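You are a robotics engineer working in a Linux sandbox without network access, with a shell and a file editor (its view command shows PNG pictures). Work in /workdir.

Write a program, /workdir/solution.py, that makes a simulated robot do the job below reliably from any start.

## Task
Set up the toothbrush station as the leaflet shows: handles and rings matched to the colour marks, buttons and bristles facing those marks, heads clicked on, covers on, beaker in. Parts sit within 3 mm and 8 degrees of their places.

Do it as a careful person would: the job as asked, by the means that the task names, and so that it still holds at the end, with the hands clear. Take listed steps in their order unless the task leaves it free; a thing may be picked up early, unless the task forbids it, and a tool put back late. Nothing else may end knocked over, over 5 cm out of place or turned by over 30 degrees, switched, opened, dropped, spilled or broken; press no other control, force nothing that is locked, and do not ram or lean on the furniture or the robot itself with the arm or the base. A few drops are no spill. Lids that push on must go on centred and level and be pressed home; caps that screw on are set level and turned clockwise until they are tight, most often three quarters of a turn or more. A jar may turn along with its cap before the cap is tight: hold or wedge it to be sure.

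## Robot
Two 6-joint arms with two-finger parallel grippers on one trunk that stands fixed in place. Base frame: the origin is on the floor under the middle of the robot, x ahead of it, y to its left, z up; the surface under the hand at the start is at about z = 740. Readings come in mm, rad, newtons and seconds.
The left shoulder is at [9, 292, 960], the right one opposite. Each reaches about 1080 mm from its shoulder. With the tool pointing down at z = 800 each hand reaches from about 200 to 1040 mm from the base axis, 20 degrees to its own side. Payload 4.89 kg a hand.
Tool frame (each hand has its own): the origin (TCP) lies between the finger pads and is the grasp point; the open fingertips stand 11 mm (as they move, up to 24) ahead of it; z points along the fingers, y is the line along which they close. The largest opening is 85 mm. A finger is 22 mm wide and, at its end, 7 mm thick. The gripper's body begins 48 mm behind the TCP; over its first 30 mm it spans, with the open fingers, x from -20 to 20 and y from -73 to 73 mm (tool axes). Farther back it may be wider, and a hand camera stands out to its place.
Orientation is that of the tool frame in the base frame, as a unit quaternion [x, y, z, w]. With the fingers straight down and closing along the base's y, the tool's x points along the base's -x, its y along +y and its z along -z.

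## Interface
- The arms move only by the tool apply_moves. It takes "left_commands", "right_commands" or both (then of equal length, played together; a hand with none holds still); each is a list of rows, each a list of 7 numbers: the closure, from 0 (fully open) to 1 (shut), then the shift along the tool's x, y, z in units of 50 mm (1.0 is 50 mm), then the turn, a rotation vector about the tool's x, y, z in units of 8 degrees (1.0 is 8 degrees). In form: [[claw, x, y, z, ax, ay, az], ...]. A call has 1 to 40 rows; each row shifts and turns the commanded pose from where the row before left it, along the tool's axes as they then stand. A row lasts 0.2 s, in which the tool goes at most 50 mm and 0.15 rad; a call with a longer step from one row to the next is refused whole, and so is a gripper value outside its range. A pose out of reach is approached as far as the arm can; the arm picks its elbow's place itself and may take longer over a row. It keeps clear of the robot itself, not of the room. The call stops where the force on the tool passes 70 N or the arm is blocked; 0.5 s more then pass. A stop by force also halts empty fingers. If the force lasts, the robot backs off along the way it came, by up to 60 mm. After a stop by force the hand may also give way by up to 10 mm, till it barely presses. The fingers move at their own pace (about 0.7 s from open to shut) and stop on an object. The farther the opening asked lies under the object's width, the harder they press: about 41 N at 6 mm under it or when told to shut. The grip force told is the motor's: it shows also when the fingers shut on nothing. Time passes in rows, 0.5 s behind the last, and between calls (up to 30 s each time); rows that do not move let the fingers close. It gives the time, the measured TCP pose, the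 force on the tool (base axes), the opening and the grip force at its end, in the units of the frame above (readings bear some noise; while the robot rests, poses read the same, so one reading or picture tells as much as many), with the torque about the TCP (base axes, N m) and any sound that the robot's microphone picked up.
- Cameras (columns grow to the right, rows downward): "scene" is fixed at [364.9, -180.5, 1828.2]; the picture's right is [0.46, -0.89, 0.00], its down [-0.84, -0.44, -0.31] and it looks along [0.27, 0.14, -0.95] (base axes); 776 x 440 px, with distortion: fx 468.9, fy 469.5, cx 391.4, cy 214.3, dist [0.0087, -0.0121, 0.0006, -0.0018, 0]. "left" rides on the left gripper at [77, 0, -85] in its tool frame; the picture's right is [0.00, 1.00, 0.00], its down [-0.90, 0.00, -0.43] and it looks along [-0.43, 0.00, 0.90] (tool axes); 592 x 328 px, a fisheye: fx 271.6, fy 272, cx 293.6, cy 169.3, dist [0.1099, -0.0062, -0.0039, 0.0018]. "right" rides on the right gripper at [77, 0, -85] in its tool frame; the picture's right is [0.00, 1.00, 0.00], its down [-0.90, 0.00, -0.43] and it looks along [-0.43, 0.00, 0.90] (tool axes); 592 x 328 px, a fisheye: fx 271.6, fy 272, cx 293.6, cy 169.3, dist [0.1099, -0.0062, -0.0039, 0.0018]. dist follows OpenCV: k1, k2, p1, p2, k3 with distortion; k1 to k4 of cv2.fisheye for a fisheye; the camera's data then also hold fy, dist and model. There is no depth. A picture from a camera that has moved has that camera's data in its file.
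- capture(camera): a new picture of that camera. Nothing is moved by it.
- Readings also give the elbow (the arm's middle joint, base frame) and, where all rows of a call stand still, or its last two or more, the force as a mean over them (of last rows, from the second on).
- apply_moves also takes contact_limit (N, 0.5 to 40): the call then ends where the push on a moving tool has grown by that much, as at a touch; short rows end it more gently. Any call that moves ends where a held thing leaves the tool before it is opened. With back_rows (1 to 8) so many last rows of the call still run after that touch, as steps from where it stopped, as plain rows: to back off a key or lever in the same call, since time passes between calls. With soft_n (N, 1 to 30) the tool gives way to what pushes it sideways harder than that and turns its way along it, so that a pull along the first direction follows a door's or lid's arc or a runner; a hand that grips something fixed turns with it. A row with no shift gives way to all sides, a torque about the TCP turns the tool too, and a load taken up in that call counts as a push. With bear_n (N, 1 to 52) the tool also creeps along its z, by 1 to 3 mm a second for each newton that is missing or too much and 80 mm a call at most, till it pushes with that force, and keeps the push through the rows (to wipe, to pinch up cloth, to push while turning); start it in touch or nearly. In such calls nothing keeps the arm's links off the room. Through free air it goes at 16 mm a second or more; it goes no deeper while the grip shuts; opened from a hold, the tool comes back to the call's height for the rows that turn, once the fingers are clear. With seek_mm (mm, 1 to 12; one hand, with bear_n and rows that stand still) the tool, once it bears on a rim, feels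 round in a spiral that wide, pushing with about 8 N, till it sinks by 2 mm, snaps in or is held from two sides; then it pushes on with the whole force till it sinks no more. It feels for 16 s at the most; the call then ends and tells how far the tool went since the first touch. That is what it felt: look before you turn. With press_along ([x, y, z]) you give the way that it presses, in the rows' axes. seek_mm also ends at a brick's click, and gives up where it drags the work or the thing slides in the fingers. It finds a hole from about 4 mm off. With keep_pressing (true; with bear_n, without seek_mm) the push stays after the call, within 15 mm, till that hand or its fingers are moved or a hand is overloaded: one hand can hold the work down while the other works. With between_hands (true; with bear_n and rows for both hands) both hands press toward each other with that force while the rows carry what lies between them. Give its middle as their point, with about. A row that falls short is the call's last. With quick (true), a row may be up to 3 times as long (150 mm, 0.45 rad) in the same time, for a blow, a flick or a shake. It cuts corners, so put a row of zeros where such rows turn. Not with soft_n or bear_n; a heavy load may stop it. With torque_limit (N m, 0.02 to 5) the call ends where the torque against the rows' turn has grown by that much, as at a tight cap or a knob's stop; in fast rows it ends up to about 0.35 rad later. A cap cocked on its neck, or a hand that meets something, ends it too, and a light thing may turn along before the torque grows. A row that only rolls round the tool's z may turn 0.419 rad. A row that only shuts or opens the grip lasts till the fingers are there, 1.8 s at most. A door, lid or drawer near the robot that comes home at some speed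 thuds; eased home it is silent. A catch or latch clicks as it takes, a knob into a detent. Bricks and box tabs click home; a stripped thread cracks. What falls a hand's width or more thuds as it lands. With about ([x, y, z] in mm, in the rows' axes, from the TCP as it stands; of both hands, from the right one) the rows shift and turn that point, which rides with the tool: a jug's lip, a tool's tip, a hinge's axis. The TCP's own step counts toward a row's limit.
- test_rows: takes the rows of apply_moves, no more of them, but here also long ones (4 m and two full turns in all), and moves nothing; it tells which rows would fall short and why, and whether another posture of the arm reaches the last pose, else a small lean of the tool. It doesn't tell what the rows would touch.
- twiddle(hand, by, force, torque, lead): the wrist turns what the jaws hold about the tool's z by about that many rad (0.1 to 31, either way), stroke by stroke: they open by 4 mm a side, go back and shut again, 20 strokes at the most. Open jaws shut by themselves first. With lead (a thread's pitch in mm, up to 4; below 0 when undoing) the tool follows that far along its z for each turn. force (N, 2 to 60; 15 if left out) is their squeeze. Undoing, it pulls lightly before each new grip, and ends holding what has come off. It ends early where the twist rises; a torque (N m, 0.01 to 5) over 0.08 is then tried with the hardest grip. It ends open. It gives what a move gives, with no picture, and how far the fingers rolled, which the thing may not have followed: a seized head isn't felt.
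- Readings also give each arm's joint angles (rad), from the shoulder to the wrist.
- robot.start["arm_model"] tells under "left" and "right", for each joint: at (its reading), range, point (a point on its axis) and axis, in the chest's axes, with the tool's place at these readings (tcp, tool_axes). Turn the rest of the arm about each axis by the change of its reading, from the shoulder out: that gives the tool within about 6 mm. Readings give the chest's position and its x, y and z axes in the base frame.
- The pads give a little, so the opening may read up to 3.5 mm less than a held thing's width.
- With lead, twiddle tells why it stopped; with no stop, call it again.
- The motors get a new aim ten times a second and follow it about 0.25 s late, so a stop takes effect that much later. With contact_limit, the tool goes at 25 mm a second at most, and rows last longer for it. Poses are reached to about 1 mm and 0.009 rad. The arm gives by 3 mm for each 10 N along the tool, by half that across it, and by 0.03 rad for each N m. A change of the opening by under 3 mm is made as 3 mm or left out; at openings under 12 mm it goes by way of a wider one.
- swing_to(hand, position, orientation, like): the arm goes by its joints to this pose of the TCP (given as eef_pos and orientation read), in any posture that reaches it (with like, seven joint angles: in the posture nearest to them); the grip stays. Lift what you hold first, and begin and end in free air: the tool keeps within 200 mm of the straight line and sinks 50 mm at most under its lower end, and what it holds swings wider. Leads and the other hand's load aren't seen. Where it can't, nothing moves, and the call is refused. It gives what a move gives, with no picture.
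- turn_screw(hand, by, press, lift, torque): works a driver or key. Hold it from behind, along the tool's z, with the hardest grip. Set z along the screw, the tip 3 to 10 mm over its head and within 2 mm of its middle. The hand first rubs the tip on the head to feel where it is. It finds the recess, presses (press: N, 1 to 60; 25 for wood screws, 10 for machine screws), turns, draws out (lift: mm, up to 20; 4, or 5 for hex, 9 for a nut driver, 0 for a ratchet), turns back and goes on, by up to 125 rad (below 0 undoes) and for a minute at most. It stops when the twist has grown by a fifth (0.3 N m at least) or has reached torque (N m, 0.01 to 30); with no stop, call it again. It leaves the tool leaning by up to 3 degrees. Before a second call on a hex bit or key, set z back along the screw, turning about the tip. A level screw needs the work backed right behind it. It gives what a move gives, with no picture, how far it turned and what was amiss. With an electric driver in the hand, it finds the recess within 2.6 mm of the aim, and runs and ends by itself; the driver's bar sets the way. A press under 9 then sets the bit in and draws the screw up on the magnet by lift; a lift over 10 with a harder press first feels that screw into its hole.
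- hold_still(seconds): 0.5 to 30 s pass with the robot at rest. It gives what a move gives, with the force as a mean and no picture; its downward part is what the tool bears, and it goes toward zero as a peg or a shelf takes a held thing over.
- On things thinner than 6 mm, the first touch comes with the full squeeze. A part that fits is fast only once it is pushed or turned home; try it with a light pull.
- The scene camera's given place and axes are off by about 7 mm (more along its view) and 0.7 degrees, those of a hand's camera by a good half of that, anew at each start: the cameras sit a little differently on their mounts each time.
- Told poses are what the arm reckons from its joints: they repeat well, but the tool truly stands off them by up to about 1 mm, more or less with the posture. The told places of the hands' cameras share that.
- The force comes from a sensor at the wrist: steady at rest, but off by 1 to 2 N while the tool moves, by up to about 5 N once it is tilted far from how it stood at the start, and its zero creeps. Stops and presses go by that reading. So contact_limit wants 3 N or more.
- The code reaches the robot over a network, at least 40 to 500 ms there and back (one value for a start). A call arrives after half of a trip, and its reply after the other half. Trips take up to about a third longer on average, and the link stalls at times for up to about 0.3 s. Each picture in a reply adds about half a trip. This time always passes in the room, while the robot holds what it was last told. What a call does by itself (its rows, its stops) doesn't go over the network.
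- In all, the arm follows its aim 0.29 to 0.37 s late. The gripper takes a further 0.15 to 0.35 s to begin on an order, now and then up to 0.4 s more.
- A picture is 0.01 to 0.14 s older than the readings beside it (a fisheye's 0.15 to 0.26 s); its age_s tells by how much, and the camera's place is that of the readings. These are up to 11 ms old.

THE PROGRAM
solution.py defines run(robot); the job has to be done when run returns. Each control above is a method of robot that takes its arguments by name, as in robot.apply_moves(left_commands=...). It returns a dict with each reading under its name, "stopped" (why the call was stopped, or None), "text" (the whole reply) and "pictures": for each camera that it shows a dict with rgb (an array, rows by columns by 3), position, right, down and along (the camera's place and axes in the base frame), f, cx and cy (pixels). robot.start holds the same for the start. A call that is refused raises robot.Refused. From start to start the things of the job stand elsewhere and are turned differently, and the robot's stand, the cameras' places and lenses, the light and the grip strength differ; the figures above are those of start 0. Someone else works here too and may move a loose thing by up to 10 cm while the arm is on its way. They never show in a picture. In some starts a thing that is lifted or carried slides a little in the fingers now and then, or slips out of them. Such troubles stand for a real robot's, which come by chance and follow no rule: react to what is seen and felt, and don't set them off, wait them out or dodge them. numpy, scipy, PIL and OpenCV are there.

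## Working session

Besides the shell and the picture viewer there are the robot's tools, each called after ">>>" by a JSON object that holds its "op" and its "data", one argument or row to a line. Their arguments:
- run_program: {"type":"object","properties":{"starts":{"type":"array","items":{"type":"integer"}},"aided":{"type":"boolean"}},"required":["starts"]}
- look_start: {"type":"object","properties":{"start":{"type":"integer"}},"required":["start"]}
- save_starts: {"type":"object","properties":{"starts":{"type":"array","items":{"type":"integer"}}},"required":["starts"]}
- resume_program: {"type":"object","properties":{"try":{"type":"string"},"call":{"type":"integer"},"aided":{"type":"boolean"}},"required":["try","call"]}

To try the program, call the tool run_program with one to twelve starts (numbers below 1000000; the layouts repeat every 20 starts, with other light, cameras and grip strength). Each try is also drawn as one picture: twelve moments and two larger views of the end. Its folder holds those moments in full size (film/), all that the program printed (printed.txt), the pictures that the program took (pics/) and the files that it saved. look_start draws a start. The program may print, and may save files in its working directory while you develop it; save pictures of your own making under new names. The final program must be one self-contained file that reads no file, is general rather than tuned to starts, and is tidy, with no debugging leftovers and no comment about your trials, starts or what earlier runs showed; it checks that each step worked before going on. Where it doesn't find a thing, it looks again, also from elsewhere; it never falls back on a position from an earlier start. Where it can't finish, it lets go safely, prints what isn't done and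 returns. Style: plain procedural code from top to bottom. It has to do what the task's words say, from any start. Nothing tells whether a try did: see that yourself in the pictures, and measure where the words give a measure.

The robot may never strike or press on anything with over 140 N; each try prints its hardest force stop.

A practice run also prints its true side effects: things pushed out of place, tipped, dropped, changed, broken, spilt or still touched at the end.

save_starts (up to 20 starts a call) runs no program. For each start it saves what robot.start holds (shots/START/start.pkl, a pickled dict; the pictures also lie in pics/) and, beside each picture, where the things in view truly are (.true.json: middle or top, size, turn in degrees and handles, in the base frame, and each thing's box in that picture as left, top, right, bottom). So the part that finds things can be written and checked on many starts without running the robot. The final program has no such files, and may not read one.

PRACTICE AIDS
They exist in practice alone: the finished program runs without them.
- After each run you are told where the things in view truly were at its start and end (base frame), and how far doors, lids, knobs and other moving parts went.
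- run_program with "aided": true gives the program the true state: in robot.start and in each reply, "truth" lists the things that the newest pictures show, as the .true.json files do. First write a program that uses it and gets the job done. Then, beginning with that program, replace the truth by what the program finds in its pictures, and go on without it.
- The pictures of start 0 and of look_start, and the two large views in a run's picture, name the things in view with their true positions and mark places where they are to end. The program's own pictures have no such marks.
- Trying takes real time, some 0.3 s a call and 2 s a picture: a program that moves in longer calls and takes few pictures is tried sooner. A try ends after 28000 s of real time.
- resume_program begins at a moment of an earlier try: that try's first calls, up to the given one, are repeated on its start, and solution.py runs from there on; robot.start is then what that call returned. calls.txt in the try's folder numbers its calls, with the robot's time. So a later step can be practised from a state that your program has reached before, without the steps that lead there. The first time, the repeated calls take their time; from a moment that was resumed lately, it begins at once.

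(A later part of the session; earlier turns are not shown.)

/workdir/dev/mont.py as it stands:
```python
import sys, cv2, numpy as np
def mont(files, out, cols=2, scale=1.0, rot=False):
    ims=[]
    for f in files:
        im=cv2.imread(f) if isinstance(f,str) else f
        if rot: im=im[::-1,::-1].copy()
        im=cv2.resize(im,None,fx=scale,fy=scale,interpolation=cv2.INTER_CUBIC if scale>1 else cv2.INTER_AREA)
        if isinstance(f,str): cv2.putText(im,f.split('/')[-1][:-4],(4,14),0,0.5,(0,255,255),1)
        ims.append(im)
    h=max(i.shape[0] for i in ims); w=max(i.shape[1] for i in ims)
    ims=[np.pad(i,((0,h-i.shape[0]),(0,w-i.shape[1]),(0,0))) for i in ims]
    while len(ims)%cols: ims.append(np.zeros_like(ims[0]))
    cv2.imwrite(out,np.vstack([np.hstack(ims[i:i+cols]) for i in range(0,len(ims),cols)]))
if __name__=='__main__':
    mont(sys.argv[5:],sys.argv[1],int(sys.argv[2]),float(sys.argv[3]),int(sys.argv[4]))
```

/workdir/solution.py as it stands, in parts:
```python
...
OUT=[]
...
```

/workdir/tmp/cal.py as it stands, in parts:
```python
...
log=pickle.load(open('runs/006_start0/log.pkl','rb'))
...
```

```bash
cd /workdir; cat runs/007_start0/out.txt; tail -2 runs/007_start0/calls.txt
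```

```text
green at p [608.8  42.6 859.9] F [-0.1, 1.2, 0.3] M [-0.16, -0.03, 0.0] w 46.4 0.0 stop: None {}
grip p [608.9  42.6 860. ] F [-0.1, 1.1, 0.6] M [-0.14, -0.03, 0.0] w 27.0 39.9 stop: None {}
   truth green brush handle [609.0, 42.0, 815.0] 41.0 1 [740.0, 889.0]
lift p [ 609.2   42.1 1030.2] F [0.6, 0.1, -1.2] M [-0.02, 0.08, -0.02] w 27.0 40.4 stop: None {}
   truth green brush handle [609.0, 41.0, 985.0] 41.0 1 [910.0, 1059.0]
over p [461.1 -53.9 900.6] F [0.4, 0.6, -0.5] M [-0.07, 0.07, -0.01] w 27.0 40.3 stop: None {}
   truth green brush handle [460.0, -54.0, 855.0] -37.0 1 [781.0, 930.0]
in p [461.2 -53.8 874. ] F [1.1, 0.3, 0.2] M [0.05, -0.02, 0.01] w 27.0 39.9 stop: stopped in row 8 (left hand): the force on the tool changed by as much as was asked; the commanded pose now lies on the row's line, as far along as the tool got {}
   truth green brush handle [460.0, -53.0, 829.0] -37.0 1 [754.0, 903.0]
open p [460.7 -53.9 874. ] F [1.1, 0.5, 0.4] M [-0.07, 0.14, -0.01] w 42.2 0.0 stop: None {}
   truth green brush handle [460.0, -54.0, 828.0] -37.0 0 [754.0, 903.0]
   truth charging base [552.0, -123.0, 757.0] -37.0 0 [740.0, 774.0]
want [460.7 -53.3   0. ]
purple at p [538.1  93.2 859.9] F [-0.3, 0.0, 0.7] M [0.0, -0.05, 0.02] w 46.0 0.0 stop: None {}
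grip p [538.2  93.2 860. ] F [0.1, 0.3, 0.3] M [-0.03, -0.03, 0.01] w 27.0 33.0 stop: None {}
   truth purple brush handle [538.0, 92.0, 815.0] -80.0 0 [740.0, 889.0]
lift p [ 537.9   91.3 1029.9] F [0.2, 0.0, -1.9] M [0.0, 0.03, 0.0] w 27.0 33.1 stop: None {}
   truth purple brush handle [538.0, 90.0, 985.0] -79.0 0 [910.0, 1059.0]
over p [ 550.3 -120.2  900.2] F [0.2, 0.7, -0.7] M [-0.1, 0.04, 0.01] w 27.0 33.2 stop: None {}
   truth purple brush handle [551.0, -121.0, 855.0] -36.0 0 [780.0, 929.0]
in p [ 550.2 -120.4  893.9] F [-0.4, 0.1, 0.4] M [-0.01, -0.08, 0.0] w 27.0 33.6 stop: stopped in row 4 (left hand): the force on the tool changed by as much as was asked; the commanded pose now lies on the row's line, as far along as the tool got {}
seek p [ 551.9 -115.9  893.4] F [-5.4, -1.9, 9.4] M [-0.41, 0.46, -0.04] w 27.0 32.8 stop: None {'the left tool went since the first touch': [1.9, 4.6, -0.6]}
 0.0, 1.901, 1.717, 1.573, -0.548]
right_elbow: [-3.1, -372.7, 1377.9]
left joints allow a turn about the tool's z of: [2.967, -2.967]
the left tool went since the first touch: [1.9, 4.6, -0.6]
chest position: [-0.4, -0.1, 960.2]
chest axes: [[1.0, 0.0, 0.0003], [0.0, 1.0, 0.0], [-0.0003, 0.0, 1.0]]
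   truth purple brush handle [554.0, -118.0, 848.0] -36.0 3 [773.0, 924.0]
open p [ 551.7 -116.   893.4] F [0.1, 1.1, -0.1] M [-0.15, 0.02, -0.02] w 42.2 0.1 stop: None {}
   truth purple brush handle [512.0, -93.0, 816.0] -30.0 50 [756.0, 876.0]
   truth charging base [552.0, -123.0, 757.0] -37.0 0 [740.0, 774.0]
want [ 549.9 -120.3    0. ]
orange at p [694.3 405.5 860. ] F [1.0, 0.5, -0.3] M [-0.08, 0.15, -0.01] w 46.0 0.0 stop: None {}
grip p [694.4 405.6 860.1] F [1.1, 0.8, -0.4] M [-0.1, 0.15, 0.01] w 27.4 34.4 stop: None {}
   truth orange brush handle [695.0, 406.0, 815.0] -119.0 0 [740.0, 889.0]
lift p [ 695.4  405.9 1029.5] F [0.3, 0.8, -1.1] M [-0.1, 0.06, -0.02] w 27.4 34.1 stop: None {}
   truth orange brush handle [696.0, 407.0, 984.0] -119.0 0 [909.0, 1059.0]
over p [505.2 -88.1 900.4] F [3.0, -1.1, 1.7] M [-0.28, -0.11, 0.0] w 27.0 32.4 stop: None {}
   truth orange brush handle [519.0, -98.0, 861.0] -41.0 43 [796.0, 927.0]
in p [506.  -86.4 880.5] F [0.7, -0.1, -0.1] M [-0.06, 0.01, -0.01] w 27.0 33.3 stop: stopped in row 7 (left hand): the force on the tool changed by as much as was asked; the commanded pose now lies on the row's line, as far along as the tool got {}
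seek p [513.4 -91.6 869.9] F [1.9, -0.5, 1.9] M [-0.14, 0.04, 0.0] w 27.0 33.6 stop: stopped in row 3 (left hand): it sank and bears again, or is held from two sides; the commanded pose is now the measured one {'the left tool went since the first touch': [7.4, -5.0, -10.2]}
2.967, -2.967]
the left tool went since the first touch: [7.4, -5.0, -10.2]
chest position: [-0.1, -0.1, 960.2]
chest axes: [[1.0, 0.0, 0.0], [0.0, 1.0, 0.0], [0.0, 0.0, 1.0]]
stopped in row 3 (left hand): it sank and bears again, or is held from two sides; the commanded pose is now the measured one
   truth orange brush handle [530.0, -104.0, 835.0] -41.0 55 [779.0, 891.0]
open p [513.4 -91.6 869.9] F [0.5, 0.9, 0.6] M [-0.14, 0.08, 0.0] w 42.2 0.0 stop: None {}
   truth orange brush handle [555.0, -125.0, 813.0] -47.0 54 [756.0, 871.0]
   truth charging base [552.0, -123.0, 757.0] -37.0 0 [740.0, 774.0]
want [504.5 -86.6   0. ]
pink at p [826.6 -69.3 893.2] F [-0.3, 1.0, 0.0] M [-0.14, -0.05, 0.0] w 46.0 0.1 stop: None {}
grip p [826.7 -69.2 893.4] F [-0.5, 0.8, -0.5] M [-0.12, -0.07, 0.0] w 17.9 0.2 stop: None {}
   truth pink brush handle [842.0, -69.0, 814.0] -14.0 0 [740.0, 889.0]
lift p [826.2 -68.  904.5] F [-0.2, 0.8, 1.0] M [-0.1, -0.03, -0.01] w 17.9 0.1 stop: None {}
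   truth pink brush handle [842.0, -69.0, 814.0] -14.0 0 [740.0, 889.0]
over p [ 595.  -153.4  899.8] F [0.4, 1.4, 0.5] M [-0.2, 0.06, -0.01] w 17.9 0.0 stop: None {}
   truth pink brush handle [842.0, -69.0, 814.0] -14.0 0 [740.0, 889.0]
in p [ 595.4 -153.9  858.5] F [-0.2, 0.7, 1.0] M [-0.09, -0.03, 0.01] w 17.9 0.0 stop: None {}
   truth pink brush handle [842.0, -69.0, 814.0] -14.0 0 [740.0, 889.0]
open p [ 595.4 -153.9  858.5] F [-0.2, 0.8, 1.0] M [-0.11, -0.04, 0.0] w 42.2 0.1 stop: None {}
   truth pink brush handle [842.0, -69.0, 814.0] -14.0 0 [740.0, 889.0]
   truth charging base [552.0, -123.0, 757.0] -37.0 0 [740.0, 774.0]
want [ 595.3 -153.9    0. ]
54 95.3 s apply_moves
55 95.4 s capture
```

```bash
cd /workdir; F=($(ls runs/007_start0/pics/*left.png | tail -n +2)); python3 dev/mont.py tmp/m.png 3 1.0 0 ${F[0]} ${F[1]} ${F[2]} ${F[3]} ${F[4]} ${F[7]}; cp tmp/cal0.pkl dev/cal_start0.pkl
```

```text
(no output)
```

View /workdir/tmp/m.png

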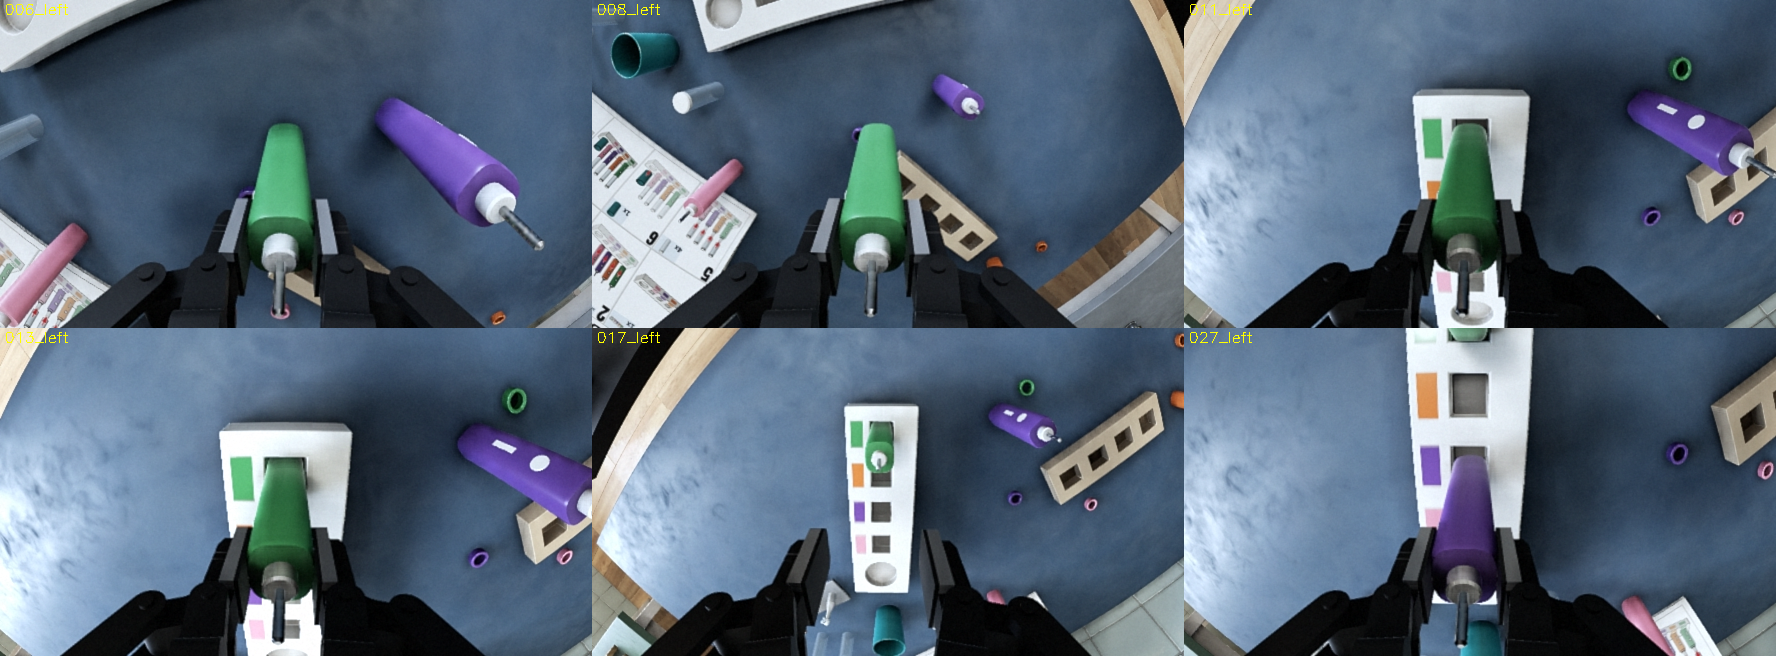

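```bash
cd /workdir; cat > dev/p1_motion.py <<'E'
import cv2
import numpy as np
from scipy import ndimage
from scipy.spatial.transform import Rotation

TABLE = 740.0
UP = np.array([0.0, 0.0, 1.0])
FINGERS_DOWN = np.diag([-1.0, 1.0, -1.0])
SIDE = {"left": 1, "right": -1}
CAMERA_AT = np.array([77.0, 0.0, -85.0])
CAMERA_LOOKS = np.array([-0.43, 0.0, 0.903])

state = {}


# ---------------------------------------------------------------- geometry

def unit(v):
    return v / (np.linalg.norm(v, axis=-1, keepdims=True) + 1e-12)


def wrap(degrees):
    return (degrees + 180) % 360 - 180


def turn(rotation_vector):
    """The matrix of a rotation vector in degrees."""
    return Rotation.from_rotvec(rotation_vector, degrees=True).as_matrix()


def turn_of(matrix):
    return Rotation.from_matrix(matrix).as_rotvec(degrees=True)


def yaw_of(matrix):
    return np.degrees(np.arctan2(-matrix[0, 1], matrix[1, 1]))


def tilt_of(matrix):
    return np.degrees(np.arccos(min(1.0, abs(matrix[2, 2]))))


def pointing_down(yaw, pitch=0.0):
    """Tool axes: the camera looks along the heading yaw, the fingers lean that way by pitch."""
    return turn([0, 0, yaw]) @ turn([0, -pitch, 0]) @ FINGERS_DOWN


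def at_height(place, z):
    return np.array([place[0], place[1], z], float)


# ---------------------------------------------------------------- the arms

def tool_pose(hand):
    reading = state["reading"]
    return np.array(reading[hand + "_eef_pos"], float), Rotation.from_quat(reading[hand + "_orientation"]).as_matrix()


def posture(hand, place, axes):
    """For a tool pose: the arm's heading, its stretch (817 mm at most) and its wrist roll (175 degrees at most)."""
    wrist = place - 242 * axes[:, 2] - state["shoulder"][hand]
    heading = np.arctan2(wrist[1], wrist[0]) + SIDE[hand] * np.arcsin(min(1.0, 133.3 / np.hypot(*wrist[:2])))
    across = np.array([-np.sin(heading), np.cos(heading), 0.0])
    link = unit(np.cross(axes[:, 2], across))
    bend = wrist - 99.7 * link
    stretch = np.linalg.norm(bend - across * (bend @ across))
    return np.degrees(heading), stretch, np.degrees(np.arctan2(link @ -axes[:, 1], link @ -axes[:, 0]))


def in_reach(hand, place, axes, longest=808, roll=166):
    _, stretch, wrist_roll = posture(hand, place, axes)
    return stretch <= longest and abs(wrist_roll) <= roll


def leaned(hand, place, axes):
    """The tool axes, leaned outward as far as it takes to reach the place."""
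    for _ in range(120):
        heading, stretch, _ = posture(hand, place, axes)
        if stretch <= 810:
            break
        axes = turn(turn([0, 0, heading]) @ [0, -0.3, 0]) @ axes
    return axes


def lean_and_yaw(hand, place, axes):
    """Splits the tool axes into a lean and a yaw that is unwound as the wrist is."""
    back = -axes[:, 2]
    lean = unit(np.cross(UP, back)) * np.degrees(np.arccos(np.clip(back[2], -1, 1)))
    heading, _, roll = posture(hand, place, axes)
    return lean, heading + roll + wrap(yaw_of(turn(-lean) @ axes) - heading - roll)


def path(hand, start, goals, step):
    """Poses from the start through the goals, one for each row."""
    poses = []
    for goal in goals:
        (lean0, yaw0), (lean1, yaw1) = lean_and_yaw(hand, *start), lean_and_yaw(hand, *goal)
        swing = np.hypot(np.linalg.norm(lean1 - lean0), yaw1 - yaw0)
        count = int(max(1, np.ceil(np.linalg.norm(goal[0] - start[0]) / step), np.ceil(swing / 7.5)))
        for share in np.arange(1, count + 1) / count:
            place = start[0] + share * (goal[0] - start[0])
            axes = turn(lean0 + share * (lean1 - lean0)) @ pointing_down(yaw0 + share * (yaw1 - yaw0))
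            poses.append((place, leaned(hand, place, axes)))
        start = goal
    return poses


def closure(hand):
    return float(np.clip(1 - state["opening"][hand] / 85, 0, 1))


def play(robot, hand, rows, **options):
    """Plays the rows; returns why they were stopped, if they were."""
    for first in range(0, len(rows), 40):
        state["reading"] = robot.apply_moves(**{hand + "_commands": rows[first:first + 40]}, **options)
        if state["reading"]["stopped"]:
            break
    return state["reading"]["stopped"]


def move(robot, hand, *goals, step=45.0, rest=3, **options):
    """Moves the tool through the goals (place, axes) and lets it come to rest."""
    place, axes = tool_pose(hand)
    rows = []
    for next_place, next_axes in path(hand, (place, axes), goals, step):
        swing = turn_of(axes.T @ next_axes)
        count = int(np.linalg.norm(swing) // 8.4) + 1
        for _ in range(count):
            rows.append([closure(hand), *(axes.T @ (next_place - place) / 50 / count).tolist(), *(swing / 8 / count).tolist()])
            axes = axes @ turn(swing / count)
        place = next_place
    return play(robot, hand, rows + [[closure(hand), 0, 0, 0, 0, 0, 0]] * rest, **options)


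def set_fingers(robot, hand, opening):
    state["opening"][hand] = opening
    play(robot, hand, [[closure(hand), 0, 0, 0, 0, 0, 0]])
    return state["reading"][hand + "_gripper_width"]


def finger_reach(opening):
    """How far the fingertips stand ahead of the TCP."""
    return np.sqrt(57.15 ** 2 - (opening / 2 - 5.4) ** 2) - 32.4


def viewing_pose(target, distance, yaw, pitch=0.0):
    axes = pointing_down(yaw, pitch)
    return target - axes @ (CAMERA_AT + distance * CAMERA_LOOKS), axes


def start_up(robot):
    chest = np.array(robot.start["chest position"])
    state.update(reading=robot.start, opening={hand: 85.0 for hand in SIDE},
                 shoulder={hand: chest + robot.start["arm_model"][hand]["point"][0] for hand in SIDE},
                 mount={hand: np.zeros(6) for hand in SIDE})
E
cat > dev/dbg0.py <<'E'
import pickle, time
LOG=[]; OUT=[]
def shot(robot,h,tag=''):
    c=robot.capture(camera=h)
    LOG.append(dict(hand=h,tag=tag,tool=tool_pose(h),pic=c['pictures'][h],truth=c.get('truth'),width=state['reading'][h+'_gripper_width']))
    return c
def save_log(): pickle.dump(LOG,open('log.pkl','wb'))
def P(*a):
    OUT.append(' '.join(str(np.round(x,2)) if isinstance(x,(np.ndarray,float)) else str(x) for x in a)); open('out.txt','w').write('\n'.join(OUT)+'\n')
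def st(tag,h):
    r=state['reading']; P(tag,'p',tool_pose(h)[0],'F',r[h+'_ft_force'],'w',r[h+'_gripper_width'],r[h+'_gripper_force'],'stop:',r['stopped'],{k:v for k,v in r.items() if not k.startswith(('left','right','chest','truth','text','pictures','clock','stopped'))})
def tr(c,name,near=None):
    L=[t for t in c['truth'] if name in t['name']]
    if near is not None: L=sorted(L,key=lambda t:np.linalg.norm(np.array(t['centre'][:2])-near[:2]))[:1]
    for t in L: P('   truth',t['name'],t['centre'],t['yaw'],t['tilt'],t['foot_top_z'])
E
cat dev/p1_motion.py dev/dbg0.py > solution.py; cat >> solution.py <<'E'
def run(robot):
    start_up(robot)
    def park(h): move(robot,h,(np.array([480,520*SIDE[h],1080.]),pointing_down(0)),rest=0)
    park('left')
    T={}
    for h in ('right','left'):
        s=SIDE[h]
        for x,y in ((800,400),(780,130),(520,130),(520,420)):
            move(robot,h,(np.array([x,y*s+20,1065.]),pointing_down(0,-10))); st('survey',h)
            c=shot(robot,h,'survey')
            for t in c['truth']: T[t['name']]=t
        if h=='right': park(h)
    B=at_height(T['charging base']['centre'],774)
    for h in ('left','right'):
        az=posture(h,B,FINGERS_DOWN)[0]
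        for yaw,pitch in ((-140,-10),(-70,15),(0,28),(70,15),(140,-10)):
            p,R=viewing_pose(B,340,az+yaw,pitch)
            p,R=viewing_pose(B,340+max(0,1010-p[2])/-(R@CAMERA_LOOKS)[2],az+yaw,pitch)
            move(robot,h,(p,R)); st('cal',h); P(np.array(posture(h,*tool_pose(h))),np.degrees(state['reading'][h+'_joint angles']), tool_pose(h)[0]-p)
            shot(robot,h,'base')
        park(h)
    save_log()
E
```

```text
(no output)
```

>>> {"op": "run_program", "data": {
  "starts": [1,7],
  "aided": true
}}

```text
start 1: the program ran to its end; ended at 76 s after 40 calls; force stops 0; side effects: none; picture: runs/008_start1/film.png
truly, at the start (base frame, mm): charging base middle [643.0, 166.0, 757.0], turned 170.0 degrees; green brush handle middle [482.0, 421.0, 814.0], turned 91.0 degrees; green ring middle [903.0, 426.0, 744.0], turned -108.0 degrees; clear brush cover middle [605.0, -178.0, 782.0], turned 135.0 degrees; orange brush handle middle [539.0, 474.0, 814.0], turned -102.0 degrees; orange ring middle [638.0, 487.0, 744.0], turned -158.0 degrees; clear brush cover middle [844.0, 43.0, 782.0], turned 107.0 degrees; purple brush handle middle [647.0, 324.0, 814.0], turned -124.0 degrees; purple ring middle [683.0, 586.0, 744.0], turned -87.0 degrees; clear brush cover middle [599.0, -317.0, 782.0], turned -18.0 degrees; pink brush handle middle [619.0, 389.0, 814.0], turned -174.0 degrees; pink ring middle [677.0, -7.0, 744.0], turned 114.0 degrees; clear brush cover middle [752.0, -386.0, 782.0], turned -111.0 degrees; teal rinse beaker middle [533.0, -134.0, 781.0], turned -113.0 degrees; brush head middle [741.0, -134.0, 783.0], turned -62.0 degrees; brush head middle [744.0, -188.0, 783.0], turned -127.0 degrees
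truly, at the end (base frame, mm): charging base middle [643.0, 166.0, 757.0], turned 170.0 degrees; green brush handle middle [482.0, 421.0, 814.0], turned 91.0 degrees; green ring middle [903.0, 426.0, 744.0], turned -108.0 degrees; clear brush cover middle [605.0, -178.0, 782.0], turned 135.0 degrees; orange brush handle middle [539.0, 474.0, 814.0], turned -102.0 degrees; orange ring middle [638.0, 487.0, 744.0], turned -158.0 degrees; clear brush cover middle [844.0, 43.0, 782.0], turned 107.0 degrees; purple brush handle middle [647.0, 324.0, 814.0], turned -124.0 degrees; clear brush cover middle [599.0, -317.0, 782.0], turned -18.0 degrees; pink brush handle middle [619.0, 389.0, 814.0], turned -174.0 degrees; pink ring middle [677.0, -7.0, 744.0], turned 114.0 degrees; clear brush cover middle [752.0, -386.0, 782.0], turned -111.0 degrees; teal rinse beaker middle [533.0, -134.0, 781.0], turned -113.0 degrees; brush head middle [741.0, -134.0, 783.0], turned -62.0 degrees; brush head middle [744.0, -188.0, 783.0], turned -127.0 degrees; brush head middle [747.0, -243.0, 783.0], turned -87.0 degrees

start 7: the program ran to its end; ended at 78 s after 40 calls; force stops 0; side effects: none; picture: runs/008_start7/film.png
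truly, at the start (base frame, mm): charging base middle [721.0, 79.0, 757.0], turned -175.0 degrees; green brush handle middle [875.0, 462.0, 814.0], turned 60.0 degrees; green ring middle [547.0, 296.0, 744.0], turned 9.0 degrees; clear brush cover middle [839.0, -97.0, 782.0], turned 93.0 degrees; orange brush handle middle [913.0, 167.0, 814.0], turned -43.0 degrees; orange ring middle [912.0, 375.0, 744.0], turned 18.0 degrees; clear brush cover middle [675.0, -36.0, 782.0], turned -12.0 degrees; purple brush handle middle [653.0, 337.0, 814.0], turned -4.0 degrees; purple ring middle [649.0, 205.0, 744.0], turned 71.0 degrees; clear brush cover middle [913.0, 106.0, 782.0], turned 134.0 degrees; pink brush handle middle [613.0, 401.0, 814.0], turned 90.0 degrees; pink ring middle [875.0, 301.0, 744.0], turned -140.0 degrees; clear brush cover middle [833.0, -153.0, 782.0], turned 63.0 degrees; teal rinse beaker middle [932.0, -237.0, 781.0], turned -107.0 degrees; brush head middle [668.0, -118.0, 783.0], turned -60.0 degrees; brush head middle [673.0, -172.0, 783.0], turned -125.0 degrees
truly, at the end (base frame, mm): charging base middle [721.0, 79.0, 757.0], turned -175.0 degrees; green brush handle middle [875.0, 462.0, 814.0], turned 60.0 degrees; green ring middle [547.0, 296.0, 744.0], turned 9.0 degrees; clear brush cover middle [839.0, -97.0, 782.0], turned 93.0 degrees; orange brush handle middle [913.0, 167.0, 814.0], turned -43.0 degrees; orange ring middle [912.0, 375.0, 744.0], turned 18.0 degrees; clear brush cover middle [675.0, -36.0, 782.0], turned -12.0 degrees; purple brush handle middle [653.0, 337.0, 814.0], turned -4.0 degrees; purple ring middle [649.0, 205.0, 744.0], turned 71.0 degrees; clear brush cover middle [913.0, 106.0, 782.0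], turned 134.0 degrees; pink brush handle middle [613.0, 401.0, 814.0], turned 90.0 degrees; pink ring middle [875.0, 301.0, 744.0], turned -140.0 degrees; clear brush cover middle [833.0, -153.0, 782.0], turned 63.0 degrees; teal rinse beaker middle [932.0, -237.0, 781.0], turned -107.0 degrees; brush head middle [668.0, -118.0, 783.0], turned -60.0 degrees; brush head middle [673.0, -172.0, 783.0], turned -125.0 degrees
```

```bash
cd /workdir; ls runs; cut -c1-150 runs/009_start7/out.txt | tail -22; python3 dev/mont.py tmp/m.png 4 0.75 0 $(ls runs/009_start7/pics/*.png | grep -v 000_ | head -12)
```

```text
002_start1
003_start0
004_start0
005_start0
006_start0
007_start0
008_start1
008_start7cut: runs/009_start7/out.txt: No such file or directory
ls: cannot access 'runs/009_start7/pics/*.png': No such file or directory
Traceback (most recent call last):
  File "/workdir/dev/mont.py", line 15, in <module>
    mont(sys.argv[5:],sys.argv[1],int(sys.argv[2]),float(sys.argv[3]),int(sys.argv[4]))
    ~~~~^^^^^^^^^^^^^^^^^^^^^^^^^^^^^^^^^^^^^^^^^^^^^^^^^^^^^^^^^^^^^^^^^^^^^^^^^^^^^^^
  File "/workdir/dev/mont.py", line 10, in mont
    h=max(i.shape[0] for i in ims); w=max(i.shape[1] for i in ims)
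ValueError: max() iterable argument is empty
```

View /workdir/tmp/m.png

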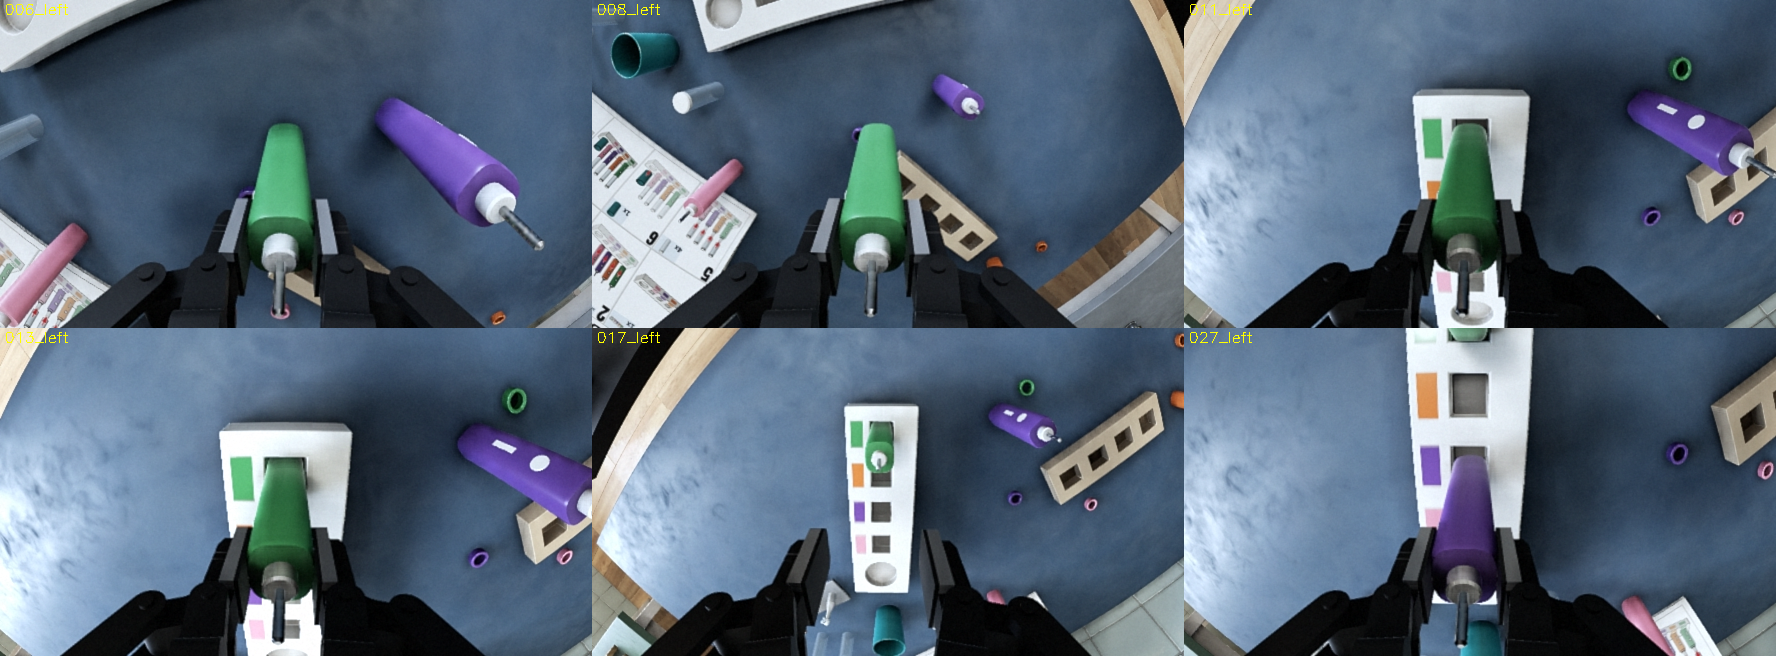

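```bash
cd /workdir; cut -c1-130 runs/008_start7/out.txt | tail -20 | grep -v ^cal; python3 dev/mont.py tmp/m.png 4 0.75 0 $(ls runs/008_start7/pics/*.png | grep -v 000_ | head -12)
```

```text
[ -17.49  683.29 -139.77] [  17.42   34.61    0.     66.58  108.58   96.37 -139.8 ] [-0.19 -0.06 -1.6 ]
[  1.06 616.59 -88.05] [ -1.09  23.49   0.    82.1  106.23  75.17 -88.01] [ 0.28 -0.14  0.6 ]
[-16.74 343.79  -0.37] [ 16.62  -9.51   0.   130.52 149.03  89.73  -0.52] [0.08 0.45 0.5 ]
[-34.08 687.91  87.31] [ 33.98  34.61   0.    65.49 100.78 105.42  87.32] [ 0.47  0.62 -0.9 ]
[-16.3  682.45 139.63] [ 16.27  34.38   0.    66.69 108.29  83.31 139.69] [ 0.36  0.25 -0.9 ]
[  27.36  760.82 -139.94] [ 27.27  48.3    0.    42.8   98.61  83.82 139.92] [-0.04 -0.47 -0.7 ]
[ 42.97 759.54 -84.83] [ 42.91  47.38   0.    43.37  92.3  104.68  84.8 ] [ 0.61 -0.11  0.8 ]
[ 2.7890e+01  4.1409e+02 -3.7000e-01] [ 27.79   2.69   0.   119.29 150.    90.01   0.17] [-0.74  0.7  -0.4 ]
[ 11.82 694.19  85.66] [ 11.69  35.52   0.    63.88 100.38  75.   -85.77] [-0.33  0.1   0.5 ]
[ 28.35 762.05 139.87] [  28.3    48.47    0.     42.51   98.78   96.6  -139.97] [-0.37  0.37 -0.  ]
```

View /workdir/tmp/m.png

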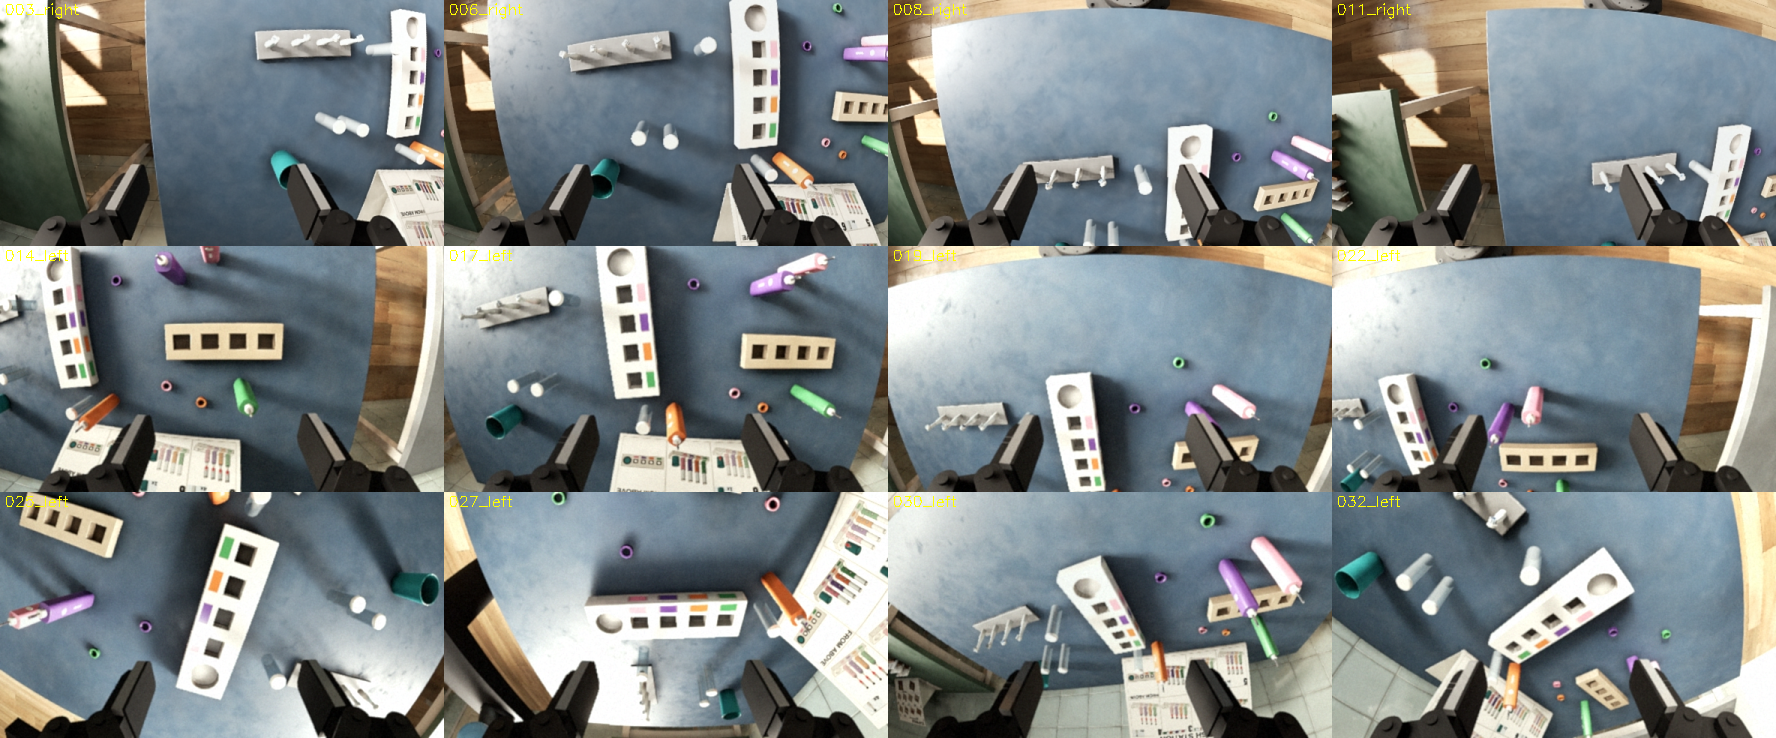

